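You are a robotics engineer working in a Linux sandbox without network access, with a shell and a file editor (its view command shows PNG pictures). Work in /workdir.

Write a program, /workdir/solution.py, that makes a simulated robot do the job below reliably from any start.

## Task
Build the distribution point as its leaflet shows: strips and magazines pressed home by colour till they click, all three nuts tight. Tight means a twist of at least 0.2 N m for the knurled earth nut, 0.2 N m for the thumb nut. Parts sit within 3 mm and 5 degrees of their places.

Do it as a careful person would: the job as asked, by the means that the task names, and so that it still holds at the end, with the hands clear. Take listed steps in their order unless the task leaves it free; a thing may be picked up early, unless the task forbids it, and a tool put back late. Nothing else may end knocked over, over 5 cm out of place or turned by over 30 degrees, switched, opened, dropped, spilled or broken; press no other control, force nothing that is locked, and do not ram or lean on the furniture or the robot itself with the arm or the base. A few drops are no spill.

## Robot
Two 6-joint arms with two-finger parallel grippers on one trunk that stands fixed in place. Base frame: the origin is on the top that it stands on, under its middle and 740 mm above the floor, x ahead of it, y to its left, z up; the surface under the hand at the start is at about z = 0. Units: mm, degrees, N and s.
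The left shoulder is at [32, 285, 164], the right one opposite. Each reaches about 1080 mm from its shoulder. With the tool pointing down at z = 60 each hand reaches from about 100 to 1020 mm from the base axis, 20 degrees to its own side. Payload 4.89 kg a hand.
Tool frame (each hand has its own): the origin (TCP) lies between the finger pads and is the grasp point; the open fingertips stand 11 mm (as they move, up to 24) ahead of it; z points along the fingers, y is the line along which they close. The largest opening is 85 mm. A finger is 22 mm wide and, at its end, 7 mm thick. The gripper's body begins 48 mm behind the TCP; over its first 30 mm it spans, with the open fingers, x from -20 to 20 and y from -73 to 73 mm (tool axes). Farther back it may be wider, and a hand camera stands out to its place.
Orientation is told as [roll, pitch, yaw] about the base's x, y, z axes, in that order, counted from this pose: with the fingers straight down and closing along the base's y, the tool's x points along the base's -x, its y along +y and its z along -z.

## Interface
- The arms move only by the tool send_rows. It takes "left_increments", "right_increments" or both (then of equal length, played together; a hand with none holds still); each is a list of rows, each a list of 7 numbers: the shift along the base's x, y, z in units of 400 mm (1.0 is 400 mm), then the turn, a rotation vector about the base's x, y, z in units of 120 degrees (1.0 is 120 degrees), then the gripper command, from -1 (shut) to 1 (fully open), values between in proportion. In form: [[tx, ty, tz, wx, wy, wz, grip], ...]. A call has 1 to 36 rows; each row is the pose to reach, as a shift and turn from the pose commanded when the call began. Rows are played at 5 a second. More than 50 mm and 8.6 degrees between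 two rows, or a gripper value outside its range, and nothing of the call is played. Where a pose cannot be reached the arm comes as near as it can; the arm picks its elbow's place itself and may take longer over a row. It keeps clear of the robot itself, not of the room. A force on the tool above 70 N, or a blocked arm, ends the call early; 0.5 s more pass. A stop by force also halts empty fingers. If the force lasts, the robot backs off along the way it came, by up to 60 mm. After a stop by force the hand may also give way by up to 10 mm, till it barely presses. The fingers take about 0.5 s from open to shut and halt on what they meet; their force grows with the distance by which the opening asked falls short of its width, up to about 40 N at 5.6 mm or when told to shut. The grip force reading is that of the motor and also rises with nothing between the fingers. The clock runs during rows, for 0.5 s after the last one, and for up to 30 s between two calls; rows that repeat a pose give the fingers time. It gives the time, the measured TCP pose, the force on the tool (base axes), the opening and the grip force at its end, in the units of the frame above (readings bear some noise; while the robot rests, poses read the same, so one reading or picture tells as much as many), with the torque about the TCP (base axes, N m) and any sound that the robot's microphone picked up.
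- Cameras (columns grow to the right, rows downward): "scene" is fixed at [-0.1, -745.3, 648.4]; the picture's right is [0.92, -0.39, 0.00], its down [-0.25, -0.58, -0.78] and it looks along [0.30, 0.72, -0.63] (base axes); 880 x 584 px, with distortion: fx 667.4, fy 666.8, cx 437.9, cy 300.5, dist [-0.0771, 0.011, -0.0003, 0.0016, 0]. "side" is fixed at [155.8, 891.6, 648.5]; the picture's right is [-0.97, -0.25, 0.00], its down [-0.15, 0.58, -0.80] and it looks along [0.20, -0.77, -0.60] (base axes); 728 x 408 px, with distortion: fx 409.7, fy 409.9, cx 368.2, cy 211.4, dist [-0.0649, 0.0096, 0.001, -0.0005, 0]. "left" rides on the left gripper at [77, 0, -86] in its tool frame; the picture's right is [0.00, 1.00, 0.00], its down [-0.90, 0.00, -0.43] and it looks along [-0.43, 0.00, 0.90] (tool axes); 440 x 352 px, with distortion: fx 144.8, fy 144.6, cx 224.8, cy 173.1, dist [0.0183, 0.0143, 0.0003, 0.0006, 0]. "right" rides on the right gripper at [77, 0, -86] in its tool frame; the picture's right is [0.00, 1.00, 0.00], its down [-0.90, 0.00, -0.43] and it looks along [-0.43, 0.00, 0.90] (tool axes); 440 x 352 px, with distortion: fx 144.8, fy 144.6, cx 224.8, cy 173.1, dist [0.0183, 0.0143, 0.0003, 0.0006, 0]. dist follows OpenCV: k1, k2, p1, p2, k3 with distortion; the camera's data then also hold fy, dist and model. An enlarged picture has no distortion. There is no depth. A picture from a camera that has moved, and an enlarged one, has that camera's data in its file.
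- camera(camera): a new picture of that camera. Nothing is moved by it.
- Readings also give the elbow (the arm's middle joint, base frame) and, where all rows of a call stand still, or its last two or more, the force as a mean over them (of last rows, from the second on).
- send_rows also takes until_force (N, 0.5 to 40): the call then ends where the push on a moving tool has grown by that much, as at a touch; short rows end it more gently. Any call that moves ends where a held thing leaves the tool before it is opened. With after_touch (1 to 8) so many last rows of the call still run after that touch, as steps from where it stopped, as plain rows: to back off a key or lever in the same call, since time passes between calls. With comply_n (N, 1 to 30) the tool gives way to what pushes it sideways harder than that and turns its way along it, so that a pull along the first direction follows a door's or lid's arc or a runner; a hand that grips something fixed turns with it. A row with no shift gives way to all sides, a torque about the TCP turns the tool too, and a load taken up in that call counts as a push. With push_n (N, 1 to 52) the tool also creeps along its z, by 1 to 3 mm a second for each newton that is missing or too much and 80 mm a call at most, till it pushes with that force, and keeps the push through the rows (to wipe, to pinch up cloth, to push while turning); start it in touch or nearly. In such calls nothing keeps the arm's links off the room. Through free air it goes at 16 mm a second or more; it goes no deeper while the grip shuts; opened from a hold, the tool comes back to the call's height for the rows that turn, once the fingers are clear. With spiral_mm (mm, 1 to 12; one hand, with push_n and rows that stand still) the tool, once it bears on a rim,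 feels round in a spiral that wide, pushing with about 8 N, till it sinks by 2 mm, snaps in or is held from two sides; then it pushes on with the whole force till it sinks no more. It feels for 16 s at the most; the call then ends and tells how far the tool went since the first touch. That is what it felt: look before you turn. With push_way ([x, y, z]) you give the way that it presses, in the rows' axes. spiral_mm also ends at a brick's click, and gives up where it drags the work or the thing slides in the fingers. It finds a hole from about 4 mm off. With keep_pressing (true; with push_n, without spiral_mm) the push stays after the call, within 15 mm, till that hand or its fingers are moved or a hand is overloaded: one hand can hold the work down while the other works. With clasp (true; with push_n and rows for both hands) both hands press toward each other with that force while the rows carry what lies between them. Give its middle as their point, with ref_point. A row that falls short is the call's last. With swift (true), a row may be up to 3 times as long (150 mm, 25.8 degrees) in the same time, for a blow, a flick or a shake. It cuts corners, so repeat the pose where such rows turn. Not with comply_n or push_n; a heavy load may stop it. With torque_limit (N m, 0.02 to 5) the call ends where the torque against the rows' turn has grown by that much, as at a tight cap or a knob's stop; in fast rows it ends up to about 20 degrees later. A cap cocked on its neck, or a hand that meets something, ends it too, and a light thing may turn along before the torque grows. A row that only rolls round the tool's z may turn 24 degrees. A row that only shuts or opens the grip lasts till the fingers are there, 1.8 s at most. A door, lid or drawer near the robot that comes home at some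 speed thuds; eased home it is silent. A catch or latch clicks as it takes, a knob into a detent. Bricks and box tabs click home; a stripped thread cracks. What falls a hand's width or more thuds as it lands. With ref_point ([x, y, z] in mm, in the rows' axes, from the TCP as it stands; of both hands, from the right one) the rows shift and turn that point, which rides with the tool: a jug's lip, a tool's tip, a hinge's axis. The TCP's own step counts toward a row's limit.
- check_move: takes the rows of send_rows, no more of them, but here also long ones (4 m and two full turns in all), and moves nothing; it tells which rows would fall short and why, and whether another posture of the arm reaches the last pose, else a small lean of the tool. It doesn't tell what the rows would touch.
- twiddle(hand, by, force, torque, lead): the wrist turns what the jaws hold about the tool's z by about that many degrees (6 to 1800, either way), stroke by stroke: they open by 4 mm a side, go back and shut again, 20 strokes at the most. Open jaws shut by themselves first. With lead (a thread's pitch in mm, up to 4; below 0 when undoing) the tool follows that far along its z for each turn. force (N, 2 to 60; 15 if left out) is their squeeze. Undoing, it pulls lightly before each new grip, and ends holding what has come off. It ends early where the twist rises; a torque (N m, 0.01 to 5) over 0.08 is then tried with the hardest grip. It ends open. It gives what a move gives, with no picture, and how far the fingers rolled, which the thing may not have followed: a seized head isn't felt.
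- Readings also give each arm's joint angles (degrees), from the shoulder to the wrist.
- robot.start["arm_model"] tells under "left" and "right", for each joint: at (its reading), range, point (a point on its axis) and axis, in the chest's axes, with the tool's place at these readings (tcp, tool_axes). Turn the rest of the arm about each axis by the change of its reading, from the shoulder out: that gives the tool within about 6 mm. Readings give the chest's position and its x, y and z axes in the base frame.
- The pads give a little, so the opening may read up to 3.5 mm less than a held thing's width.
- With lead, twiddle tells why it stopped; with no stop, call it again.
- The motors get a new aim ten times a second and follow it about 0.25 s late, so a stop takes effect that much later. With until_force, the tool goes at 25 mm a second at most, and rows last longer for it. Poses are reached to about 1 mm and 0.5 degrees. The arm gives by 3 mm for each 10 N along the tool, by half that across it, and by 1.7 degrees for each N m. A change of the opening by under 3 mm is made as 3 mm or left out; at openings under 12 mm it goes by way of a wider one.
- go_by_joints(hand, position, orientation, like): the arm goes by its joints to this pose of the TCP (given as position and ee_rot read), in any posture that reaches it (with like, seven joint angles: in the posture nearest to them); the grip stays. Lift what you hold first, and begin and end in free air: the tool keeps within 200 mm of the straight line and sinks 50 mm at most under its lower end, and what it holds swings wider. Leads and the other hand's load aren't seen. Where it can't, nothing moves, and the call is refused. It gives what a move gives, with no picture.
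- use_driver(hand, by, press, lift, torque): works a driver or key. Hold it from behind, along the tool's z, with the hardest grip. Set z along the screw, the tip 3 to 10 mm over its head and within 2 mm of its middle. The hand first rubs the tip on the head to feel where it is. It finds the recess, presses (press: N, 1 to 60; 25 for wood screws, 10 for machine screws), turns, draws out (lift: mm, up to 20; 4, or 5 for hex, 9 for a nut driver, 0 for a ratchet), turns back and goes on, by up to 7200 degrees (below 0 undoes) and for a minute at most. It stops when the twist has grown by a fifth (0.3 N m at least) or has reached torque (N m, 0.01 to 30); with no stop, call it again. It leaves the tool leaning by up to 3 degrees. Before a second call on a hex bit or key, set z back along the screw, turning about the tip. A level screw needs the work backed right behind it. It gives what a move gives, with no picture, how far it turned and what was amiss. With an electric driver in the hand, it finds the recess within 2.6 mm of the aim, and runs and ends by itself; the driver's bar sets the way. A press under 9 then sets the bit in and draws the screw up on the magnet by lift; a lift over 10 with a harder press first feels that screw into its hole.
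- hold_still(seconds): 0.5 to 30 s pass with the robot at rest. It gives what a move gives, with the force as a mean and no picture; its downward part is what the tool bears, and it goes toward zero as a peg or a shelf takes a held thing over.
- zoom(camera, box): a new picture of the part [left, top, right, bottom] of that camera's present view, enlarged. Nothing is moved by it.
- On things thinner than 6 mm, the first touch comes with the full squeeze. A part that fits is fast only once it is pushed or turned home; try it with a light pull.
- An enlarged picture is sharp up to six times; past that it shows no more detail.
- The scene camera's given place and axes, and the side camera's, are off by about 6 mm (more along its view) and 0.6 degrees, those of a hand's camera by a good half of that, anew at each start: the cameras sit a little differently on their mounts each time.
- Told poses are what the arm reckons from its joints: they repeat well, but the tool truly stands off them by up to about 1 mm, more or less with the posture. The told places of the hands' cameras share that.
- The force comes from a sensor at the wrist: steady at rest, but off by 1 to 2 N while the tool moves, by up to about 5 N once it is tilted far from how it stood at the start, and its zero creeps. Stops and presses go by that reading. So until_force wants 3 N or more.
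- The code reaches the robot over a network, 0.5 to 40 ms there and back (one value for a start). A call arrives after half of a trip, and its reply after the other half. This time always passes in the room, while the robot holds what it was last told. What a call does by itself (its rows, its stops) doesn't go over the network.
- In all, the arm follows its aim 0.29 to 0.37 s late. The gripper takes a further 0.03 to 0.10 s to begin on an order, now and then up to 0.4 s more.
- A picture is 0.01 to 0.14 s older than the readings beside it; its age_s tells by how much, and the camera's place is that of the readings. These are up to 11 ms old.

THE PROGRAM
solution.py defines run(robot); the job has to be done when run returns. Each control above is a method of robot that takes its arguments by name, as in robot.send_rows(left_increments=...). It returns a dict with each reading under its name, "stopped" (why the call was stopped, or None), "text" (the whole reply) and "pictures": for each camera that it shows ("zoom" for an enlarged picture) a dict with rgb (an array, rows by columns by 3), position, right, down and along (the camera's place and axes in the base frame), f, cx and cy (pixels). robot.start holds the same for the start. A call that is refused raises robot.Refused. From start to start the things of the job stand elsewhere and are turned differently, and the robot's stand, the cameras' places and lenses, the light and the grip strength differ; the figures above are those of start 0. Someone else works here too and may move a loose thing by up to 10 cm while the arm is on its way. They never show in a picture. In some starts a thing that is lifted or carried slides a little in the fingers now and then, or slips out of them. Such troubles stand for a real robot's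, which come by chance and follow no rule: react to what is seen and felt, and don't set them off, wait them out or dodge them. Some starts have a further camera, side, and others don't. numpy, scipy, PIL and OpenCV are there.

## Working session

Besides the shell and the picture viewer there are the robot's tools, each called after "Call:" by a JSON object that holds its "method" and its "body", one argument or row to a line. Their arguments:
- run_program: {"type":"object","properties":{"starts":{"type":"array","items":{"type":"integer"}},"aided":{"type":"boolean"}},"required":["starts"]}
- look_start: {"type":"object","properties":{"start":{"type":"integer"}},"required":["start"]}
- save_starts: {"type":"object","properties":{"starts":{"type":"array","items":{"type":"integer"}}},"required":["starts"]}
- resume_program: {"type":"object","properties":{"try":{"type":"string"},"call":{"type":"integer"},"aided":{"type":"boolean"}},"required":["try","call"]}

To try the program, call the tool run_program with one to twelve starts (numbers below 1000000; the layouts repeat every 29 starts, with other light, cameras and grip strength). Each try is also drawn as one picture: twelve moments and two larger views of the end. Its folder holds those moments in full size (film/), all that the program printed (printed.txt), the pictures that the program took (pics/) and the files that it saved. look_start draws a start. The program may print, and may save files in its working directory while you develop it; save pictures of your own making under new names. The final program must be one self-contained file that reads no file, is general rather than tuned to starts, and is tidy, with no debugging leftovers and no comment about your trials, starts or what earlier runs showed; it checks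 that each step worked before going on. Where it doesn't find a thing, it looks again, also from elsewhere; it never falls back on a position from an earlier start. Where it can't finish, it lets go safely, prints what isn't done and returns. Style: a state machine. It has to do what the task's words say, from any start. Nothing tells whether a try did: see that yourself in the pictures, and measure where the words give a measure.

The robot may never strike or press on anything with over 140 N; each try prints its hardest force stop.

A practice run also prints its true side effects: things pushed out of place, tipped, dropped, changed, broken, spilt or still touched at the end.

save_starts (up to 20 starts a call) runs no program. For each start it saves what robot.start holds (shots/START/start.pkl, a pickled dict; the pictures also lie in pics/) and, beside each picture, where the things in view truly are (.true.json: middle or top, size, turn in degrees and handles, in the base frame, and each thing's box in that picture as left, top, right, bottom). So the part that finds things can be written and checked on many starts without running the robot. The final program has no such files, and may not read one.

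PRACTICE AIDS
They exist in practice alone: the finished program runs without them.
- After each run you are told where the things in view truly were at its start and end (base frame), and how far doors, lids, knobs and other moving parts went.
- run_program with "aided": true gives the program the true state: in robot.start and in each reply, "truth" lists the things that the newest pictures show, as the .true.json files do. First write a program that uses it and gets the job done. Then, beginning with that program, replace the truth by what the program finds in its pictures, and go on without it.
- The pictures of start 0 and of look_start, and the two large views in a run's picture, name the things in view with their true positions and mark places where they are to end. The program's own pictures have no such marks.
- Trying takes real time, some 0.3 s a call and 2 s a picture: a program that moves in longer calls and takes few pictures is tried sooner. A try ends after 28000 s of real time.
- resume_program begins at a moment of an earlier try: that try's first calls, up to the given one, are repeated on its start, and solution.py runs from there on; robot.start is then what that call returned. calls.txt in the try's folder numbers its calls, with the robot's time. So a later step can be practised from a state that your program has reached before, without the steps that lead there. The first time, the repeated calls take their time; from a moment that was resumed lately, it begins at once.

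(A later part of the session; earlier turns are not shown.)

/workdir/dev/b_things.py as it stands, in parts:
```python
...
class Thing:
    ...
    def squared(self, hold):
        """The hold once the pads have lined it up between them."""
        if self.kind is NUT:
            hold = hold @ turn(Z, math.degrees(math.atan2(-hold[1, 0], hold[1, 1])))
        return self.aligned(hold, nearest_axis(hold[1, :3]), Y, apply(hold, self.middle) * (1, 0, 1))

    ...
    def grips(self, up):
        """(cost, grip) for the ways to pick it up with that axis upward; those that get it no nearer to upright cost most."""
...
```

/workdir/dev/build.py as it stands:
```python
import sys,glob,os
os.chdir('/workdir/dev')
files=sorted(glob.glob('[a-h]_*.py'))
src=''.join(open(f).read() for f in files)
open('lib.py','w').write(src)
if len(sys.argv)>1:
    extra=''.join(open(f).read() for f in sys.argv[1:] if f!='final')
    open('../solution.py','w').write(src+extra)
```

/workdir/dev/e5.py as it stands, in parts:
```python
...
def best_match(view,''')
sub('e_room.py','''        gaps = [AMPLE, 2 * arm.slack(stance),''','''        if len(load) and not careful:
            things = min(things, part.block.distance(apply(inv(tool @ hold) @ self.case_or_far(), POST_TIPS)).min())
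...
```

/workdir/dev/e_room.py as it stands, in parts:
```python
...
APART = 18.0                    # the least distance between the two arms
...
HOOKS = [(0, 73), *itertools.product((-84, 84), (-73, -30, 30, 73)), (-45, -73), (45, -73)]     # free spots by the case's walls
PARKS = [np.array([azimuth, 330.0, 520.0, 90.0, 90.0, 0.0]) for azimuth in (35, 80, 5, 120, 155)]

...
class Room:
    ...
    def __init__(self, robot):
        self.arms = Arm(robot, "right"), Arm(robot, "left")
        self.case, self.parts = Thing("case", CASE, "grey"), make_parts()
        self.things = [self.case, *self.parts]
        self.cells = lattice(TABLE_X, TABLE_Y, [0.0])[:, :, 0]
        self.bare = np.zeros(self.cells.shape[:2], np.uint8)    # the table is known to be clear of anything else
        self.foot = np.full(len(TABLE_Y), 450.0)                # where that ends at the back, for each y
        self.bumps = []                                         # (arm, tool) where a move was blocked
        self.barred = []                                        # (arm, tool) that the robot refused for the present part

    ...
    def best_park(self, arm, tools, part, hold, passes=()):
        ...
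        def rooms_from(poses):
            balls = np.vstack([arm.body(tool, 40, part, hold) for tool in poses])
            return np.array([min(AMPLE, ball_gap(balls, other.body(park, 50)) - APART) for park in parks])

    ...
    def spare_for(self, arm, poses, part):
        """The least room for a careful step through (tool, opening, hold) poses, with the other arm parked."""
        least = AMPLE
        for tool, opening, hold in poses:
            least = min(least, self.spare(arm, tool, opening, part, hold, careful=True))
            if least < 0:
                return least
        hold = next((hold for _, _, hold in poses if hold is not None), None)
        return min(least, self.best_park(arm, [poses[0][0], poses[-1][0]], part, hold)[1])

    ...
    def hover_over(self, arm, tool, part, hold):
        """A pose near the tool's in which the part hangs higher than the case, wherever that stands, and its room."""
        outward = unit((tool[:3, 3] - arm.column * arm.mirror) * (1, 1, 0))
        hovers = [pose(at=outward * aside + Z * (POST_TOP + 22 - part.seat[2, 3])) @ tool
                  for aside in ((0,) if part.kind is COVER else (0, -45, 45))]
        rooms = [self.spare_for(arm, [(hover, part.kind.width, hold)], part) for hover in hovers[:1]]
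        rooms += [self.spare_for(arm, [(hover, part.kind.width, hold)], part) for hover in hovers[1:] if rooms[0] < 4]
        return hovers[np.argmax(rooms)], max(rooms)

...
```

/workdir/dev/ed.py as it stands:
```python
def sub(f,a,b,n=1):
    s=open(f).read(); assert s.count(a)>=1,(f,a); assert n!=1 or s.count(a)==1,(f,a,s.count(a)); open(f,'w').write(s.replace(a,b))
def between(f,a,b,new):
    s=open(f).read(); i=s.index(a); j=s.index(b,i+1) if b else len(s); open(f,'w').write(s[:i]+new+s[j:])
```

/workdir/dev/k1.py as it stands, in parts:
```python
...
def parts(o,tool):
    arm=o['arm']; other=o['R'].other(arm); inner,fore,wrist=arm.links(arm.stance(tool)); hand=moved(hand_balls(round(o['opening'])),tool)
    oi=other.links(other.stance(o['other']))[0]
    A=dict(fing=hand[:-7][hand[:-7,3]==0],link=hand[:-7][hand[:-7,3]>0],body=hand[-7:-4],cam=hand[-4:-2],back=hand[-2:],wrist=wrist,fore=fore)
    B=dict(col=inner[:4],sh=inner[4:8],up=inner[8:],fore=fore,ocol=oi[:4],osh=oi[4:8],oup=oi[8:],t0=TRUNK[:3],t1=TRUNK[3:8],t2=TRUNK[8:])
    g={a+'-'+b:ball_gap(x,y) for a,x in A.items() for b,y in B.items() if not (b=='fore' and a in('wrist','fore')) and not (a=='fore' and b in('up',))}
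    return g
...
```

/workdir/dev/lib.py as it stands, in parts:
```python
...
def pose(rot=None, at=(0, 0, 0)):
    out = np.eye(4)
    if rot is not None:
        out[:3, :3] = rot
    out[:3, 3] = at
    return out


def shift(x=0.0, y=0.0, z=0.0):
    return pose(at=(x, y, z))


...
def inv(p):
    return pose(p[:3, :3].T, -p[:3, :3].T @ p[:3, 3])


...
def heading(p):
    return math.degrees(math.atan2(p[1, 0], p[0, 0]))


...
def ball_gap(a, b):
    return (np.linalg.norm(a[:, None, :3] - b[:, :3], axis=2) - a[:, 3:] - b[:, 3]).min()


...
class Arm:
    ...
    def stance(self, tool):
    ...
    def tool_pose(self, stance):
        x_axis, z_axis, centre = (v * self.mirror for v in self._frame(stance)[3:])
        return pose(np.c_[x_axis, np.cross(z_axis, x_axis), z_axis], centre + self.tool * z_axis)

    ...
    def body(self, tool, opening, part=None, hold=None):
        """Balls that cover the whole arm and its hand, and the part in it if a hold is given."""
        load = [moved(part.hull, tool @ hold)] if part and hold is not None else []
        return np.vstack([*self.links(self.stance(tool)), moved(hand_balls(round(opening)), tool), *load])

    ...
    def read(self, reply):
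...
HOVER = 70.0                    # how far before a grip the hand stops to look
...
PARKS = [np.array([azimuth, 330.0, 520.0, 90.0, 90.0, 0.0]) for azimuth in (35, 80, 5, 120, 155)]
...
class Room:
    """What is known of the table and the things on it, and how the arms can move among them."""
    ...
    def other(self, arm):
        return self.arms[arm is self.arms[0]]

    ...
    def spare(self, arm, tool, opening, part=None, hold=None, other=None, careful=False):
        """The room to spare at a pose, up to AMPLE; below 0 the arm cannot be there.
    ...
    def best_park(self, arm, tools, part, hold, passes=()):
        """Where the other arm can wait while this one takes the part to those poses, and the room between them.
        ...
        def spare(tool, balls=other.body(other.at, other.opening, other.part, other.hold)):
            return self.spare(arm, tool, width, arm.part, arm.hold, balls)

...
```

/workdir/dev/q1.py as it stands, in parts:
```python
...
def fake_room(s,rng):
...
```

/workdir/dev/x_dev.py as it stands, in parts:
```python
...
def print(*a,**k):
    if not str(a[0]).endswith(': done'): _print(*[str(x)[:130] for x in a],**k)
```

```bash
cd /workdir/dev; cat f_eyes.py; cat q1.py q7.py
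```

```text
# -------------------------------------------------------------------------------------------------- eyes

OVERVIEW = (89, 0, 361, 218)    # of a hand camera's picture: what lies under and ahead of the camera
FINGERS = (135, 150, 315, 294)
CONFIRMED = 0.55                # the score that a close look has to reach
# How a part may have moved in the fingers (not at all, out along them, freely): the doubt that this has to
# overcome, and the spread, reach and step of the search for it.
SLIDES = [(0.0, (0.5, 0.3, 0.15, 0.15, 0.3, 0.3), (0,) * 6, (0.6,) * 6),
          (0.04, (0.5, 0.3, 8, 0.2, 0.7, 0.3), (0, 0, 18, 0, 0, 0), (1,) * 6),
          (0.09, (8, 0.8, 8, 0.5, 8, 0.5), (15, 0, 15, 0, 12, 0), (1.5, 1, 1.5, 1, 3, 1))]


def pads_solid():
    """The edges that the open fingers show to their camera, in the tool frame."""
    half = FULL_OPENING / 2
    lines = np.array([((11, half + 6.3, -25.6), (11, half + 6.3, 4)), ((11, half + 1.27, -25.6), (11, half + 1.27, 4)),
                      ((11, half + 2, -26.6), (11, half + 6, -26.6)), ((-11.3, half, -21.6), (-11.3, half, 4)),
                      ((-4, half, 11), (4, half, 11)), ((10, half + 1.5, 8.57), (10, half + 5.5, 8.57))])
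    return Solid([(0, 1, 0, 1, -20, -19, "~")], lines=[*lines, *(lines * (1, -1, 1))])


def around(thing, at, margin):
    """The corners of a box that holds the thing with a margin."""
    return apply(at, thing.solid.corners + margin * np.sign(thing.solid.corners - thing.middle))


def rest_trials(thing, ground, rests, reach, doubt=0.0):
    """The searches for a thing that lies on the ground, about along its x, with one of those axes upward."""
    kind, trials = thing.kind, []
    for up in rests:
        swing = (0, 1) if kind is NUT and up[2] else (20, 10) if kind in (NUT, GROMMET) else (6, 3)
        yaws = range(0, 180 if kind is GROMMET else 360, 90 if kind is CASE else 45 if up[0] or kind is GROMMET else 360)
        trials += [(doubt + thing.doubt(up), ground @ turn(Z, yaw) @ thing.resting(up), ground, (30, 30, 0.3, 0.1, 0.1, 30),
                    (reach, reach, 0, 0, 0, swing[0]), (2.5, 2.5, 2.5, 1, 1, swing[1])) for yaw in yaws]
    return trials


def fallen_trials(part, level, facing):
    """The searches for a part that lies any way up with its middle near the line of sight, which is the z of facing."""
    yaws, rolls, reach, step = (0,), range(0, 360, 30), (15, 7.5, 44, 0, 24, 6), (2.5, 2.5, 11, 1, 12, 6)
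    if part.kind is COVER:
        yaws, rolls, reach, step = (0, 90), range(-24, 25, 8), (30, 30, 33, 0, 24, 6), (5, 5, 11, 1, 8, 6)
    elif part.kind is GROMMET:
        yaws, rolls, reach = range(0, 180, 30), range(0, 180, 30), (7.5, 7.5, 44, 0, 24, 0)
    elif part.kind is NUT:
        yaws, reach = range(0, 180, 30), (7.5, 7.5, 44, 0, 0, 0)
    return [(0.0, level @ turn(Z, yaw) @ turn(X, roll) @ pose(at=-part.middle), pose(facing, level[:3, 3]),
             (30, 30, 30, 15, 15, 15), reach, step) for yaw in yaws for roll in rolls]


def best_match(view, thing, solid, trials, tries=1, in_view=0.8):
    """The best (score, pose) of the searches that are given as (doubt, guess, frame, spread, reach, step).

    It counts against a pose if less than that share of the thing is in view, and for it if it explains more edges.
    """
    matches = []
    for doubt, *search in trials:
        at, score = view.search(solid, *search, thing.halo, tries)
        score -= doubt + 0.3 * max(0.0, in_view - view.likeness(solid, at, thing.halo)[1])
        matches.append((score + 0.12 * math.log(1 + len(view.outline(solid, at, 0)[0])), score, at))
    return max(matches, key=lambda match: match[0])[1:]


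class Eyes:
    """Finds and measures things with the hand cameras."""

    def __init__(self, robot, room):
        self.robot, self.room = robot, room

    def look(self, arm, box):
        picture = self.robot.zoom(camera=arm.side, box=[int(edge) for edge in box])["pictures"]["zoom"]
        arm.at = camera_pose(picture) @ inv(CAMERA)
        view = View(picture, arm.mount)
        other = self.room.other(arm)
        view.blank_out(np.vstack([TRUNK, other.body(other.at, other.opening), *arm.links(arm.stance(arm.at))[:2]]))
        return view

    def look_at(self, arm, points):
        """A view that is enlarged as far as it can be with the points in it."""
        local = apply(inv(arm.at @ CAMERA @ arm.mount), points)
        slopes = np.clip(local[:, :2] / np.maximum(local[:, 2:], 10), -2, 2)
        square, (k1, k2) = (slopes ** 2).sum(1, keepdims=True), arm.lens.get("dist", (0, 0))[:2]
        pixels = slopes * (1 + k1 * square + k2 * square ** 2) * arm.lens["f"] + (arm.lens["cx"], arm.lens["cy"])
        size = np.array(arm.lens["rgb"].shape[1::-1])
        low, high = np.clip(pixels.min(0), 0, size), np.clip(pixels.max(0), 0, size)
        span = size * np.clip(((high - low + 6) / size).max(), 1 / 6, 1)
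        corner = np.clip((low + high - span) / 2, 0, size - span)
        return self.look(arm, (*corner, *(corner + span)))

    def screen(self, view, target, at):
        """Tells the view what may stand before the target: the hands and the other things."""
        def extent(solid, where):
            pixels = view.project(apply(where, solid.corners))
            return pixels.min(0), pixels.max(0)

        arms, case = self.room.arms, self.room.case
        things = [*self.room.placed(), *((arm.part, arm.at @ arm.hold) for arm in arms if arm.part)]
        solids = [(thing.solid if thing.kind is COVER and target is case else thing.block, where) for thing, where in things
                  if thing is not target and not (thing.done and target is case)]
        solids += [(hand_solid(round(arm.opening)), arm.at) for arm in arms if np.linalg.norm(arm.at[:3, 3] - view.eye) < 300]
        (low, high), margin = extent(target.solid, at), 20 * view.scale(at[:3, 3])
        view.screens = [(solid, where) for solid, where in solids
                        if (extent(solid, where)[0] < high + margin).all() and (extent(solid, where)[1] > low - margin).all()]

    def calibrate(self, arm):
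        """Finds how the camera truly sits on the hand, from the open fingers in its picture."""
        view = self.look(arm, FINGERS)
        told = arm.at @ CAMERA
        pads, share = view.search(pads_solid(), arm.at, told, (4, 4, 6, 0.4, 0.4, 0.4), (7, 7, 12, 0, 0, 0), (1.5, 1, 1.5, 1, 1, 1))
        if share > CONFIRMED:
            arm.mount, arm.calibrated = inv(told) @ arm.at @ inv(pads) @ view.pose, True

    # finding

    def scan(self, arm, missing):
        """Maps the bare table under the camera, and looks there for the things that are not surely found."""
        room = self.room
        view = self.look(arm, OVERVIEW)
        view.blank_out(moved(hand_balls(round(arm.opening)), arm.at) + (0, 0, 0, 5))
        wood, covered = view.plan("wood", room.cells)
        room.note_bare(cv2.morphologyEx(((wood > 0.5) & covered).astype(np.uint8), cv2.MORPH_OPEN, np.ones((2, 2))))
        for patch, shade in sorted({(thing.kind.patch, thing.colour) for thing in room.sought()}, reverse=True):
            for _, x, y, yaw in view.notice(shade, patch, 5):
                wanted = any((thing.kind.patch, thing.colour) == (patch, shade) for thing in room.sought())
                if wanted and room.may_hold(patch, x, y):
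                    self.identify(arm, shade, patch, on_table(x, y, yaw))
        if missing.last_place is not None and missing.kind is not CASE:
            for _, x, y, yaw in view.notice(missing.colour, missing.kind.patch, 8):
                if missing.score < SURE and math.dist((x, y), missing.last_place) < STRAY:
                    self.rummage(arm, missing, on_table(x, y, yaw) @ shift(z=missing.kind.patch[2]))

    def look_at_patch(self, arm, patch, frame, margin):
        box = lattice((-1, 1), (-1, 1), (0, 1)).reshape(-1, 3) * (patch[0] / 2 + margin, patch[1] / 2 + margin, 2 * patch[2])
        return self.look_at(arm, apply(frame, box))

    def identify(self, arm, shade, patch, frame):
        """Takes a closer look at a patch on the table, and notes the thing of its shade that matches it best."""
        reach = 20 if patch == CASE.patch else 10
        view = self.look_at_patch(arm, patch, frame, reach)
        view.screens = [(hand_solid(round(arm.opening)), arm.at)]
        things = sorted((thing for thing in self.room.things if thing.colour == shade), key=lambda thing: thing.last_place is not None)
        sightings = []
        for thing in {thing.kind: thing for thing in things}.values():
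            rests = thing.kind.rests if thing.kind.snaps or thing.last_place is not None else thing.kind.rests[:1]
            sightings.append((*best_match(view, thing, thing.sketch, rest_trials(thing, frame, rests, reach)), thing))
        score, at, thing = max(sightings, key=lambda sighting: sighting[0])
        if score > LIKELY:
            self.room.note_sighting(thing, at, score)

    def rummage(self, arm, part, frame):
        """Takes a closer look at a patch, for a part that may have fallen on or against other things."""
        view = self.look_at_patch(arm, part.kind.patch, frame, 35 if part.kind is COVER else 15)
        back = unit(view.eye - frame[:3, 3])
        level = pose(at=back * (50 - frame[2, 3]) / back[2]) @ frame
        across = unit(np.cross(back, frame[:3, 0]))
        facing = np.c_[np.cross(across, back), across, back]
        self.screen(view, part, level @ pose(at=-part.middle))
        score, at = best_match(view, part, part.sketch, fallen_trials(part, level, facing))
        if score < 0.4 or self.room.shows_twin(part, view.eye, apply(at, part.middle)):
            return
        score, at = best_match(view, part, part.sketch, self.landed_trials(part, at, view.eye, facing), 2)
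        if score > max(LIKELY - 0.08, part.score):
            part.pose, part.score = at, score

    def landed_trials(self, part, at, eye, facing):
        """The finer searches for a fallen part that is seen about there, as it may lie on what is under it."""
        if part.kind is COVER:
            return [(0.07, at, pose(facing, apply(at, part.middle)), (30, 30, 30, 15, 15, 15), (12, 12, 12, 8, 8, 3), (3, 3, 6, 4, 4, 3))]
        trials, swing = [], 8 if part.kind in (NUT, GROMMET) else 2
        for roll in (0, 15, -15, 90, 180, 270):
            guess = self.room.landed(part, part.rolled(at, roll), eye)
            trials.append((0.07, guess, pose(facing, apply(guess, part.middle)), (10, 10, part.size[0] / 50, 10, 10, 10),
                           (3, 3, 0, 0, 8, swing), (1.5, 1.5, 1, 1, 8, swing)))
            if roll % 90 == 0 and apply(inv(self.room.ground(part, guess)) @ guess, part.rim[:, :3])[:, 2].min() < 8:
                trials.append((0.0, self.room.settled(part, guess), level_frame(part, guess), (10, 10, 0.3, 0.1, 0.1, 10),
                               (4.5, 4.5, 0, 0, 0, swing), (1.5, 1.5, 1, 1, 1, swing)))
        return trials

    # measuring

    def measure(self, view, thing, guess, frame, spread, reach, step):
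        """The thing's pose near the guess, or None if the view doesn't show it there."""
        self.screen(view, thing, guess)
        at, score = view.search(thing.solid, guess, frame, spread, reach, step, thing.halo)
        return at if score > CONFIRMED else None

    def measure_lying(self, arm, thing, reach, faces=False):
        """Measures a thing where it should lie; it is lost if it isn't there.

        With faces, a thing that matches poorly or has been disturbed is tried on its other faces too.
        """
        room, view = self.room, self.look_at(arm, around(thing, thing.pose, reach))
        self.screen(view, thing, thing.pose)
        if view.likeness(thing.solid, thing.pose, thing.halo)[1] < 0.3:
            return
        flat = room.lies_flat(thing)
        swing = 0 if thing.kind is NUT and abs(thing.pose[2, 2]) > 0.9 else min(12.0, math.degrees(reach / thing.size[0]))
        spread = (10, 10, min(0.5, thing.size[0] / 200), 0.2, 0.2, max(swing, 0.01)) if flat else (10, 10, 6, 5, 5, 5)
        trials = [(thing.doubt(thing.pose[2]) * faces, room.settled(thing, thing.pose) if flat else thing.pose, level_frame(thing, thing.pose),
                   spread, (reach, reach, 0 if flat else reach / 2, 0, 0, swing), (1.5, 1.5, 3, 1, 1, max(swing / 3, 0.1)))]
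        score, at = best_match(view, thing, thing.solid, trials, 3, 0.3)
        disturbed = thing.last_place is not None
        if faces and (score < SURE or disturbed):
            trials += rest_trials(thing, room.ground(thing, thing.pose), thing.kind.rests, reach, 0.05 if disturbed else 0.12)
            score, at = best_match(view, thing, thing.solid, trials, 3, 0.3)
        if score < CONFIRMED:
            thing.lose(thing.pose)
            raise Trouble(f"the {thing.name} is not where it was")
        room.note_pose(thing, at, 1.0)

    def look_into_fingers(self, arm):
        view = self.look_at(arm, around(arm.part, arm.at @ arm.hold, 10))
        self.screen(view, arm.part, arm.at @ arm.hold)
        return view

    def learn_hold(self, arm):
        """Notes how the part looks that has just been gripped, to tell later whether it has slid."""
        view, part = self.look_into_fingers(arm), arm.part
        at = view.fit(part.solid, arm.at @ arm.hold, arm.at, (1.5, 0.4, min(1.0, part.size[0] / 150), 0.3, 0.3, 0.3))[0]
        arm.hold, arm.looks = inv(arm.at) @ at, view.trace(part.solid, at)

    def measure_hold(self, arm):
        """Measures how the part sits in the fingers; a larger change has to fit the picture clearly better."""
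        view = self.look_into_fingers(arm)
        guess, options = arm.at @ arm.hold, []
        for doubt, spread, reach, step in SLIDES:
            at, share = view.search(arm.looks, guess, arm.at, spread, reach, step)
            options.append((share - doubt, at))
            if share > 0.9 - doubt:
                break
        score, at = max(options, key=lambda option: option[0])
        if score < 0.42:
            at = self.measure(view, arm.part, guess, arm.at @ shift(z=12), (12, 0.8, 12, 0.5, 20, 0.5), (16, 0, 20, 0, 60, 0), (2, 2, 2, 1, 4, 1))
            if at is None:
                raise Trouble("it is not seen in the fingers")
            arm.looks = view.trace(arm.part.solid, at)
        arm.hold = inv(arm.at) @ at

    def measure_offered(self, arm):
        """The pose of the part that the other hand holds out to this one."""
        giver = self.room.other(arm)
        part, guess = giver.part, giver.at @ giver.hold
        view = self.look_at(arm, around(part, guess, 8))
        at = self.measure(view, part, guess, guess @ pose(at=part.middle), (3, 3, 3, 1, 1, 1), (4.5, 4.5, 4.5, 0, 0, 0), (1.5,) * 6)
        if at is None:
            raise Trouble("it is not seen in the other hand")
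        return at

    def measure_seat(self, arm):
        """Measures the case from close by, round the seat of the held part."""
        case = self.room.case
        seat = case.pose @ arm.part.seat
        view = self.look_at(arm, np.vstack([around(arm.part, arm.at @ arm.hold, 3), around(arm.part, seat, 14)]))
        self.screen(view, case, case.pose)
        at, share = view.fit(case.solid, self.room.settled(case, case.pose), seat, (1, 1, 0.5, 0.1, 0.1, 0.3))
        if share < 0.4:
            raise Trouble("its seat is not where it was")
        case.pose = at

    def measure_seated(self, arm, part):
        """The pose of a part that should sit at its seat, or None; any other has to fit the picture clearly better."""
        seat = self.room.case.pose @ part.seat
        view, frame, half = self.look_at(arm, around(part, seat, 12)), level_frame(part, seat), part.kind.entry / 2
        self.screen(view, part, seat)
        loose = (0.5, 0.5, 5, 0.1, 0.1, 0.1) if part.kind is NUT else (1, 1, 5, 1, part.size[0] / 40, 2)
        trials = [(0.0, seat, frame, (0.5, 0.5, 0.3, 0.2, 0.2, 0.2), (0,) * 6, (1,) * 6),
                  (0.06, shift(z=half + 1.5) @ seat, frame, loose, (1.5, 1.5, half, 0, 0, 0), (1.5,) * 6)]
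        score, at = best_match(view, part, part.solid, trials, 3, 0.3)
        return at if score > CONFIRMED - (0.15 if part.tight else 0.06) else None
from dv import *
NAMES={'distribution case':'case','cable grommet':'grommet','earth bar':'bar','case cover':'cover','terminal strip':'strip','arrester magazine':'magazine','knurled earth nut':'earth nut','thumb nut':'thumb nut'}
class Fake:
    def __init__(s,st): s.start=st; s.rows=0
def fake_room(s,rng):
    R=Room(Fake(pickle.load(open(f'/workdir/shots/{s}/start.pkl','rb'))))
    for a in R.arms:
        a.refusal=lambda path:None
        def follow(path,opening=None,a=a):
            a.at=path[-1]; a.robot.rows+=len(path)+3.5
            if opening is not None: a.opening=opening
        a.follow=follow
    tr=truth(s); rng.shuffle(tr); bare=np.ones_like(R.bare); leaf=[t for t in tr if 'leaflet' in t['name']]
    if not any('distribution' in t['name'] for t in leaf): leaf.append({'centre':[630,[t for t in tr if t['name']=='distribution case'][0]['centre'][1]],'size':[420,193]})
    bare[R.cells[...,0]>min(t['centre'][0] for t in leaf)+120]=0
    for t in leaf: bare[(R.cells[...,0]>t['centre'][0]-100)&(abs(R.cells[...,1]-t['centre'][1])<t['size'][0]/2+5)]=0
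    R.note_bare(bare)
    for t in tr:
        k=NAMES.get(t['name'])
        th=next((x for x in R.things if k and x.name.endswith(k) and x.pose is None),None)
        if th: th.pose=on_table(*t['centre'][:2],t['yaw'])@th.resting(Z if t['tilt']<45 else Y*rng.choice([1,-1]))
    return R
if __name__=='__main__':
  for s in map(int,sys.argv[2:]):
    t0=time.time(); R=fake_room(s,np.random.default_rng(int(sys.argv[1])+s)); busy=R.arms[0]; log=[]
    for a in R.arms: a.at=shift(z=450-a.at[2,3])@a.at
    try:
        R.travel(R.arms[1],R.arms[1].tool_pose(PARKS[0]))
        for p in R.parts:
          if p.pose is None: log.append(p.name+' unseen'); continue
          if len(sys.argv[1])>1 and p.kind is not COVER: p.pose=on_table(*apply(p.pose,p.middle)[:2],heading(p.pose))@p.resting(p.kind.rests[-1 if sys.argv[1]=='10' else 1])
          if not R.is_roomy(p):
            t1=time.time(); d=R.best_shift(); log.append(f'TIGHT {p.name} {d and (d[0].side,d[2].round())} {time.time()-t1:.0f}s')
            if d: R.case.pose=pose(at=0.85*d[2])@R.case.pose
          for again in range(5):
            w=R.best_pick(p,p.pose,busy,collections.Counter())
            if not w: log.append(f'{p.name} NOPICK {p.pose[:2,3].round()}'); p.pose=None; break
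            a=w.arm; g=w.grip; T=p.pose@g; busy=a
            R.make_way(a,[T,T@shift(z=-HOVER)]); R.travel(a,T@shift(z=-HOVER),w.opening)
            a.part,a.hold=p,p.squared(inv(g)); a.opening=p.width(a.hold); p.pose=None; a.at=shift(z=lift_of(p))@T
            lean=math.degrees(math.acos(min(1,-T[2,2]))); note=a.side[0]+(f'L{lean:.0f}' if lean>1 else '')+('n' if w.opening-a.opening<12 else '')
            while p.kind.snaps and not p.can_go_in(a.hold):
                Mt=R.meetings(a)
                if not Mt: note+=' NOMEET'; break
                m,given,g=Mt[0]; b=R.other(a); R.make_way(a,[given]); R.travel(a,given); T=given@a.hold@g
                R.travel(b,T@shift(z=-HOVER),40); b.at=T; b.part,b.hold,b.opening=p,inv(g),p.width(inv(g)); a.part=a.hold=None; a.opening=48; a.at=given@shift(z=-HOVER)
                a=busy=b; note+=f'>{m:.0f}'
            S=R.seat_options(a,p,a.hold) if p.can_go_in(a.hold) else []
            if S:
                T=R.case.pose@p.seat@turn(Z,S[0][1])@inv(a.hold); H=R.hover_over(a,T,p,a.hold)[0]
                R.make_way(a,[T,H]); R.travel(a,H); p.seated=p.done=True; a.part=a.hold=None; log.append(note+f'/{S[0][0]:.0f}'); break
            T=R.best_spot(a,0)@inv(a.hold); H=shift(z=lift_of(p))@T; R.make_way(a,[T,H]); R.travel(a,H); p.pose=R.settled(p,T@a.hold); a.part=a.hold=None; log.append(note+'v')
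    except Trouble as e:
        log.append(f'TROUBLE {p.name} {e}')
        import traceback; print([(f.name,f.lineno) for f in traceback.extract_tb(e.__traceback__)],[(a.stance(a.at).round(),a.at[:3,3].round()) for a in R.arms]); pickle.dump((s,[a.at for a in R.arms],R.case.pose,e.__traceback__.tb_frame.f_locals['T']),open('/tmp/t.pkl','wb'))
    print(s,'cpu',round(time.time()-t0),'s',round(R.arms[0].robot.rows/5),' '.join(log),flush=True)
from q1 import *
s,ats,case,T=pickle.load(open('/tmp/t.pkl','rb'))
R=fake_room(s,np.random.default_rng(s))
for a,at in zip(R.arms,ats): a.at=at
R.case.pose=case
print([(t.name,t.pose[:2,3].round().tolist()) for t in R.things if t.pose is not None])
print(T.round(1), R.arms[1].stance(T).round())
a=R.arms[1]
for T2 in (a.at,T,T@shift(z=-HOVER)):
    print(R.spare(a,T2,40,None,None,R.arms[0].body()),R.spare(a,T2,40), R.best_park(a,[T2])[1], R.best_park(a,[T2])[0][:3,3].round())
```

```bash
cd /workdir/dev; python3 build.py; cat > q8.py <<'E'
from q1 import *
import q1, lib
orig=Room.travel
def tr(self,arm,goal,opening=None):
    try: return orig(self,arm,goal,opening)
    except Trouble:
        o=self.other(arm); b=o.body(o.at,o.opening,o.part,o.hold)
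        print('FAIL',arm.side,'from',arm.stance(arm.at).round(),'to',arm.stance(goal).round(),'other',o.stance(o.at).round())
        for n,t in (('at',arm.at),('goal',goal)):
            print(n,t[:3,3].round(),self.spare(arm,t,arm.opening,arm.part,arm.hold,b),self.spare(arm,t,arm.opening,arm.part,arm.hold,None), [round(ball_gap(arm.body(t,40,arm.part,arm.hold),o.body(o.tool_pose(p),50))) for p in PARKS])
        raise
Room.travel=tr
exec(open('q1.py').read().split("if __name__=='__main__':")[1].replace('\n  ','\n'))
E
python3 q8.py 0 16
```

```text
FAIL left from [-41. 487. 176.  90.  90.  41.] to [-69. 861. 226.  90.  90. 101.] other [  5. 330. 520.  90.  90.  -0.]
at [340.   0.  98.] 12.0 12.0 [235, 254, 244, 313, 339]
goal [ 246. -431.  148.] -4.161747141358205 12.0 [42, -62, 15, -65, -15]
[('<module>', 29), ('tr', 5), ('travel', 1223)] [(array([  5., 330., 520.,  90.,  90.,  -0.]), array([ 401., -315.,  442.])), (array([-41., 487., 176.,  90.,  90.,  41.]), array([340.,   0.,  98.]))]
16 cpu 7 s 31 rL30/2 rv TROUBLE earth nut no free way was found for the left arm
```

```bash
cd /workdir/dev; cat > /tmp/e.py <<'E'
from ed import *
sub('e_room.py','for azimuth in (35, 80, 5, 120, 155)]','for azimuth in (35, 80, 5, 120, 155, 20, 55)]')
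sub('e_room.py','''        self.things = [self.case, *self.parts]
''','''        self.things = [self.case, *self.parts]
        self.parked = {arm: [arm.body(arm.tool_pose(park), 50) for park in PARKS] for arm in self.arms}
''')
sub('e_room.py','''ball_gap(balls, other.body(park, 50)) - APART) for park in parks])''','''ball_gap(balls, body) - APART) for body in self.parked[other]])''')
sub('e_room.py','''        rooms = [self.spare_for(arm, [(hover, part.kind.width, hold)], part) for hover in hovers[:1]]
        rooms += [self.spare_for(arm, [(hover, part.kind.width, hold)], part) for hover in hovers[1:] if rooms[0] < 4]
''','''        rooms = []
        for hover in hovers:
            rooms.append(self.spare_for(arm, [(step, part.kind.width, hold) for step in (hover, tool)], part))
            if rooms[0] >= 4:
                break
''')
E
cp /tmp/e.py e_tmp.py; python3 e_tmp.py; rm e_tmp.py; python3 build.py; (python3 q8.py 0 16 0 1 2 3 4 5 6 7 8 9 10 11 12 13 > /tmp/qa.txt 2>&1 &) ; python3 q8.py 0 14 15 17 18 19 20 21 22 23 24 25 26 27 28; sleep 20; cat /tmp/qa.txt
```

```text
14 cpu 12 s 167 r/10 r/11 l/12 r/12 l>11/12 r/12 l/11 r>11/6 rL15/5 l/6 l/11 l/10 l/12
15 cpu 17 s 154 r/11 r/12 lL22/11 lL12n/12 l>11/11 r>12/11 l/12 r/6 r/6 r>12/5 l/11 l/11 l/12
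17 cpu 15 s 153 r/11 r/11 r/12 r/11 r/11 r>11/12 l>11/12 r/5 r>12/6 l>12/6 r/12 r/11 r/12
18 cpu 15 s 151 l/11 l/11 l/12 l/11 lL15/12 r>12/11 l/12 l/5 rL15/6 rL30>12/5 l/11 r/12 r/12
19 cpu 16 s 169 earth bar NOPICK [ 582. -487.] r/4 rL30/3 r/5 r/10 l/12 l>11/11 r/6 r>11/5 rL15>12/5 l/12 l/11 r/12
20 cpu 47 s 210 rL30/1 lL12n/11 TIGHT first grommet ('right', array([ 22., -21.,   0.])) 24s rv l/11 l/12 rL15/4 rL30>12/12 r/12 rL15/6 r/5 r>12/6 l/11 l/11 r/10
21 cpu 16 s 162 l/10 l/11 l/11 l/11 l/12 l>12/11 r>12/11 r/5 r/5 l>11/5 r/12 l/10 l/12
22 cpu 13 s 123 l/10 l/12 r/11 r/12 r>12/11 l/12 l/12 ln/5 l/5 rL15>12/5 l/11 l/12 l/12
23 cpu 15 s 138 r/11 r/12 r/11 r/12 r/12 r/12 r/12 r>12/5 l>11/5 l/5 l/11 l/12 l/12
24 cpu 13 s 129 r/11 r/12 r/12 r/12 r/12 r/12 r>12/11 l/5 l>12/5 r/6 l/11 l/11 l/12
25 cpu 14 s 137 r/11 r/12 rL30/12 r/11 r>12/11 l/12 l>12/11 r/6 l/5 l/5 r/11 r/11 r/11
26 cpu 15 s 128 rL19/11 r/11 r/12 r/12 r>12/12 l/11 l/11 l>12/6 r/5 l/6 l/11 l/12 l/12
27 cpu 13 s 154 l/11 l/12 l/12 r/11 r/12 r/12 r>12/11 l/5 l>11/5 l/5 l/12 l/10 l/12
28 cpu 12 s 165 r/11 r/11 r/12 r/11 r/11 r/11 l>12/12 r/5 lL15>12/6 l>11/6 r/11 r/11 r/12
16 cpu 40 s 225 rL30/2 rv l/11 TIGHT first grommet ('right', array([  1., -30.,   0.])) 21s rL30/7 rv lL15/4 r>12/10 rL15/12 r>7v r/12 r/5 r/5 r>7v r/6 rL15/11 r/12 r/12
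0 cpu 13 s 129 r/10 r/12 r/11 r/12 r>12/11 l/12 l/12 l>12/5 l/6 l/5 cover NOPICK [280. 391.] l/12 l/12
1 cpu 13 s 114 r/11 r/12 r/11 r/12 l>12/11 r/12 r/12 r>12/5 l/6 r/6 cover NOPICK [283. 363.] r/12 r/12
2 cpu 12 s 124 r/11 r/11 r/12 r/12 r/12 r>12/11 l/12 l/5 l>12/5 l/5 l/11 l/12 l/11
3 cpu 15 s 169 l/11 l/11 ln/11 l/12 l/12 l>12/11 r>12/11 l>11/5 r>11/5 l/5 l/12 l/11 l/10
4 cpu 12 s 141 l/11 l/11 l/11 r/12 r>12/11 l>12/11 r/12 r>12/5 l/5 l/5 l/11 l/11 l/12
5 cpu 14 s 149 r/10 r/10 r/11 r/12 r>12/11 l/12 l/12 l>11/5 l/6 l/5 r/12 r/12 r/12
6 cpu 13 s 112 rL12/11 r/12 r/12 r/12 r/12 r/12 l/12 l/5 rL15>12/5 l/5 l/11 l/11 l/12
7 cpu 15 s 170 l/11 l/12 l/11 l/12 l>12/11 r>11/11 l>11/11 l>12/5 l/6 l/6 l/12 l/12 l/12
FAIL left from [ 35. 330. 520.  90.  90.  -0.] to [155. 330. 520.  90.  90.   0.] other [-64. 816. 186.  90.  90. -27.]
at [407. 499. 442.] 12.0 12.0 [313, 370, 367, 405, 481, 331, 320]
goal [-183.  681.  442.] 10.0 10.0 [481, 495, 555, 542, 604, 512, 467]
8 cpu 20 s 154 r/11 r/11 r/11 r/12 r/11 r>12/11 l/11 l/6 l>12/6 r>12/5 r/12 r/12 r/12
9 cpu 12 s 138 r/11 r/12 r/11 r/11 r/12 r>12/11 l/12 r/6 l>12/5 l/5 l/12 l/12 l/10
10 cpu 14 s 129 r/10 r/11 r/12 r/12 r/11 r/11 r/12 l>12/5 ln/6 l/6 l/12 l/12 l/12
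11 cpu 14 s 188 r/11 r/12 l/11 r/11 l/12 r>12/11 l>12/11 rL15>12/5 l>11/5 rL30/6 r/11 r/12 r/12
12 cpu 17 s 149 l/11 l/11 l/11 r/11 r>12/11 ln/12 l/12 l/5 r>12/5 l>12/5 r/12 r/11 r/12
13 cpu 14 s 167 r/11 r/11 r/11 r/11 r>12/11 l/12 l>12/11 r>12/5 l/5 l>12/5 l/12 l/11 l/11
```

```bash
cd /workdir/dev; cat > q9.py <<'E'
from q1 import *
for s in (0,1):
    R=fake_room(s,np.random.default_rng(s))
    for p in R.parts[:-3]: p.seated=p.done=True; p.pose=None
    p=R.parts[-3]; print(p.pose[:2,3], heading(p.pose))
    for a in R.arms:
        for n,(c,g) in enumerate(p.grips((0,0,1))):
            tool=p.pose@g; hold=p.squared(inv(g)); back=shift(z=-HOVER/2)
            poses=[(tool,30,None),(tool@back,30,None),(shift(z=25)@tool,14,hold),(tool@back@back,30,None)]
            print(a.side,n,round(c),[round(R.spare(a,*q[:2],p,q[2],careful=True)) for q in poses], round(R.best_park(a,[poses[0][0],poses[-1][0]],p,hold)[1]))
E
python3 q9.py; grep -l "cover" ../runs/*/printed.txt | head -30
```

```text
[280. 391.] 147.0
right 0 0 [12, 12, 12, 12] -2
right 1 5 [12, 12, 12, 12] -20
right 2 5 [12, 12, 12, 12] -2
right 3 10 [-5, -51, -5, -66] -37
right 4 10 [12, 12, 12, 12] -2
right 5 0 [12, 12, 12, 12] -2
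right 6 5 [12, 12, 12, 12] -2
right 7 5 [12, 12, 12, 12] -20
right 8 10 [12, 12, 12, 12] -2
right 9 10 [-5, -51, -5, -66] -37
left 0 0 [6, 12, -3, 12] 12
left 1 5 [-50, -60, -62, -57] 12
left 2 5 [12, 12, -3, 12] 12
left 3 10 [-110, -110, -110, -110] 12
left 4 10 [12, 12, -3, 12] 12
left 5 0 [6, 12, -3, 12] 12
left 6 5 [12, 12, -3, 12] 12
left 7 5 [-50, -60, -62, -57] 12
left 8 10 [12, 12, -3, 12] 12
left 9 10 [-110, -110, -110, -110] 12
[283. 363.] -141.0
right 0 0 [12, 12, 12, 12] -1
right 1 5 [12, 12, 12, 12] -5
right 2 5 [12, 12, 12, -66] -1
right 3 10 [12, 12, 12, 12] -6
right 4 10 [-66, -66, -66, -66] -1
right 5 0 [12, 12, 12, 12] -1
right 6 5 [12, 12, 12, -66] -1
right 7 5 [12, 12, 12, 12] -5
right 8 10 [-66, -66, -66, -66] -1
right 9 10 [12, 12, 12, 12] -6
left 0 0 [7, 12, -2, 12] 12
left 1 5 [-53, 4, -2, 12] 12
left 2 5 [3, 2, -2, 1] 12
left 3 10 [-59, -54, -55, 1] 12
left 4 10 [-52, -53, -52, -53] 12
left 5 0 [6, 12, -2, 12] 12
left 6 5 [12, 12, -2, 12] 12
left 7 5 [-53, 2, -2, 12] 12
left 8 10 [12, 12, -2, 12] 12
left 9 10 [-59, -54, -55, 1] 12
../runs/005_start0/printed.txt
../runs/019_start1/printed.txt
../runs/019_start10/printed.txt
../runs/019_start2/printed.txt
../runs/020_start0/printed.txt
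../runs/020_start2/printed.txt
../runs/020_start5/printed.txt
../runs/022_start28/printed.txt
../runs/023_start20/printed.txt
../runs/025_start48/printed.txt
../runs/025_start49/printed.txt
../runs/027_start1/printed.txt
../runs/027_start14/printed.txt
../runs/027_start19/printed.txt
../runs/027_start7/printed.txt
```

```bash
cd /workdir/dev; cat > e_tmp.py <<'E'
from ed import *
sub('e_room.py','''        hold = next((hold for _, _, hold in poses if hold is not None), None)
        return min(least, self.best_park(arm, [poses[0][0], poses[-1][0]], part, hold)[1])''','''        return min(least, self.best_park(arm, [poses[0][0], poses[-1][0]], part, poses[0][2])[1])''')
E
python3 e_tmp.py; rm e_tmp.py; python3 build.py; (python3 q8.py 1 0 1 2 3 4 5 6 7 8 9 10 11 12 13 14 > /tmp/qa.txt 2>&1 &) ; python3 q8.py 0 0 1;  python3 q8.py 1 15 16 17 18 19 20 21 22 23 24 25 26 27 28; sleep 5; cat /tmp/qa.txt
```

```text
FAIL left from [ 35. 330. 520.  90.  90.  -0.] to [155. 330. 520.  90.  90.  -0.] other [-66. 830. 187.  90.  90. -81.]
at [407. 499. 442.] -1.90299570772072 12.0 [313, 370, 367, 405, 481, 331, 320]
goal [-183.  681.  442.] -1.90299570772072 10.0 [481, 495, 555, 542, 604, 512, 467]
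0 cpu 18 s 160 r/10 r/12 r/11 r/12 r>12/11 l/12 l/12 l>12/5 l/6 l/5 r/9 r/11 r/12
1 cpu 14 s 124 r/11 r/12 r/11 r/12 l>12/11 r/12 r/12 r>12/5 l/6 r/6 r/11 r/12 r/12
15 cpu 17 s 148 r/11 r/12 rL12n/11 lL22/11 l>12/11 r>12/11 l/12 r/6 r/6 r>12/5 l/11 l/11 l/12
16 cpu 40 s 224 rL30/2 rv l/11 TIGHT first grommet ('right', array([  1., -30.,   0.])) 21s rL30/7 rv lL15/4 r>12/11 rL15/12 r>7v r/12 r/5 r/5 r>7v r/6 rL15/11 r/12 r/12
17 cpu 14 s 152 r/11 r/11 r/11 r/12 r>11/12 l>11/12 r/11 r>12/6 l/6 l>12/6 r/12 r/11 r/12
18 cpu 13 s 162 l/11 l/11 l/12 l/11 r>11/11 l/12 lL15/12 l/5 rL30>12/5 rL15/6 r/11 r/12 r/12
19 cpu 13 s 149 earth bar NOPICK [ 582. -487.] r/4 rL30/3 r/5 l/12 l>12/11 r/12 r/6 rL15>12/5 r>12/5 l/12 r/12 r/12
FAIL left from [-52. 876. 175.  90.  90.  39.] to [-70. 844. 225.  90.  90.  -4.] other [  5. 330. 520.  90.  90.  -0.]
at [ 494. -353.   97.] 12.0 12.0 [108, 133, 41, 165, 235, 46, 149]
goal [ 226. -419.  147.] 12.0 12.0 [20, -70, 32, -85, -2, 45, -31]
[('<module>', 29), ('tr', 5), ('travel', 1223)] [(array([  5., 330., 520.,  90.,  90.,  -0.]), array([ 401., -315.,  442.])), (array([-52., 876., 175.,  90.,  90.,  39.]), array([ 494., -353.,   97.]))]
20 cpu 33 s 50 rL30/1 lL12n/11 TIGHT first grommet ('right', array([ 22., -21.,   0.])) 25s TROUBLE first grommet no free way was found for the left arm
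21 cpu 16 s 163 l/10 l/11 l/11 l/11 l>11/11 r>12/11 l/12 r/5 r/5 l>12/5 r/12 l/10 l/12
22 cpu 13 s 133 l/10 l/12 l/12 r/11 r/11 r>12/11 l/12 ln/5 rL15>12/5 l/5 l/11 l/12 l/12
23 cpu 14 s 138 r/11 r/12 r/11 r/11 r/12 r/12 r/12 r>12/5 l>11/5 l/5 l/11 l/12 l/12
24 cpu 11 s 128 r/11 r/12 r/12 r/12 r/12 r/12 r>12/11 l>12/5 l/5 l/5 l/11 l/12 l/12
25 cpu 13 s 147 r/11 r/12 rL30/12 r/11 r>12/11 r>12/11 l/12 r/6 l/5 l/5 r/11 r/11 r/11
26 cpu 14 s 124 rL19/11 r/11 r/12 r/12 r/12 r/11 r>12/12 l/6 l>12/6 l/6 l/11 l/12 l/12
27 cpu 12 s 146 l/11 l/12 l/12 r/11 r/12 r/12 r>12/11 l/5 l>12/5 l/5 l/12 l/10 l/12
28 cpu 12 s 170 r/11 r/11 r/11 r/12 r/11 l>11/12 r/11 lL15>11/5 r/5 l>11/6 r/11 r/11 r/12
FAIL left from [ 35. 330. 520.  90.  90.  -0.] to [155. 330. 520.  90.  90.  -0.] other [-66. 830. 187.  90.  90. -81.]
at [407. 499. 442.] -1.90299570772072 12.0 [313, 370, 367, 405, 481, 331, 320]
goal [-183.  681.  442.] -1.90299570772072 10.0 [481, 495, 555, 542, 604, 512, 467]
0 cpu 18 s 154 r/10 r/12 r/12 r/11 r>12/11 l/12 l/12 l>12/5 r/6 l/6 r/9 r/11 r/12
1 cpu 13 s 128 r/11 r/12 r/12 r/11 r/12 l>12/11 r/12 r/6 r>12/5 l/6 r/11 r/12 r/12
2 cpu 11 s 122 r/11 r/11 r/12 r/12 r/12 r>12/11 l/12 l>12/5 r/6 l/5 l/11 l/12 l/11
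3 cpu 17 s 191 l/11 l/11 l/12 ln/12 l>11/11 r/12 r>12/11 l>12/5 l/5 r>11/5 l/12 l/10 l/10
4 cpu 12 s 141 l/11 l/11 l/11 r/12 r>12/11 l>12/11 r/12 r>12/5 l/5 l/5 l/11 l/11 l/12
5 cpu 14 s 135 r/10 r/10 r/12 r/11 r/12 r/12 r>12/11 l/5 l>12/5 r/5 r/12 r/12 r/12
6 cpu 13 s 110 rL12/11 r/12 r/12 r/12 l/12 l/12 l/12 rL15>12/5 l/5 l/5 l/11 l/12 l/12
7 cpu 17 s 167 l/11 l/12 l/11 l/12 l>12/11 r>12/11 l>11/11 r/6 l/6 l>11/5 r/11 r/12 r/12
FAIL left from [ 35. 330. 520.  90.  90.  -0.] to [155. 330. 520.  90.  90.   0.] other [-64. 816. 186.  90.  90. -27.]
at [407. 499. 442.] 12.0 12.0 [313, 370, 367, 405, 481, 331, 320]
goal [-183.  681.  442.] 10.0 10.0 [481, 495, 555, 542, 604, 512, 467]
8 cpu 19 s 150 r/11 r/11 r/12 r/11 r/11 r/11 r>12/11 l>12/6 r>12/5 l/6 r/12 r/12 r/12
9 cpu 14 s 128 r/11 r/12 r/11 r/11 r>12/11 l/12 l/12 l>12/5 r/6 l/5 l/12 l/10 l/12
10 cpu 14 s 130 r/10 r/11 r/12 r/12 r/11 r/12 r/11 ln/6 l/6 l>11/5 l/12 l/12 l/12
11 cpu 14 s 180 r/11 r/12 r/6 l/11 l>12/11 l/12 r>12/11 rL15>12/5 rL30/6 l>12/5 r/11 r/12 r/12
12 cpu 15 s 152 l/11 l/11 l/11 r/11 r>12/11 ln/12 l/12 l>12/5 l/5 r>12/5 l/11 l/12 l/12
13 cpu 12 s 176 r/11 r/11 r/11 r/11 r>12/11 l/12 l>12/11 l>12/5 l/5 l>12/5 l/12 l/10 l/12
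14 cpu 11 s 152 r/10 r/11 r/12 l/12 l>12/12 r/12 l/11 rL15/5 l/6 r>11/6 l/11 l/10 l/12
```

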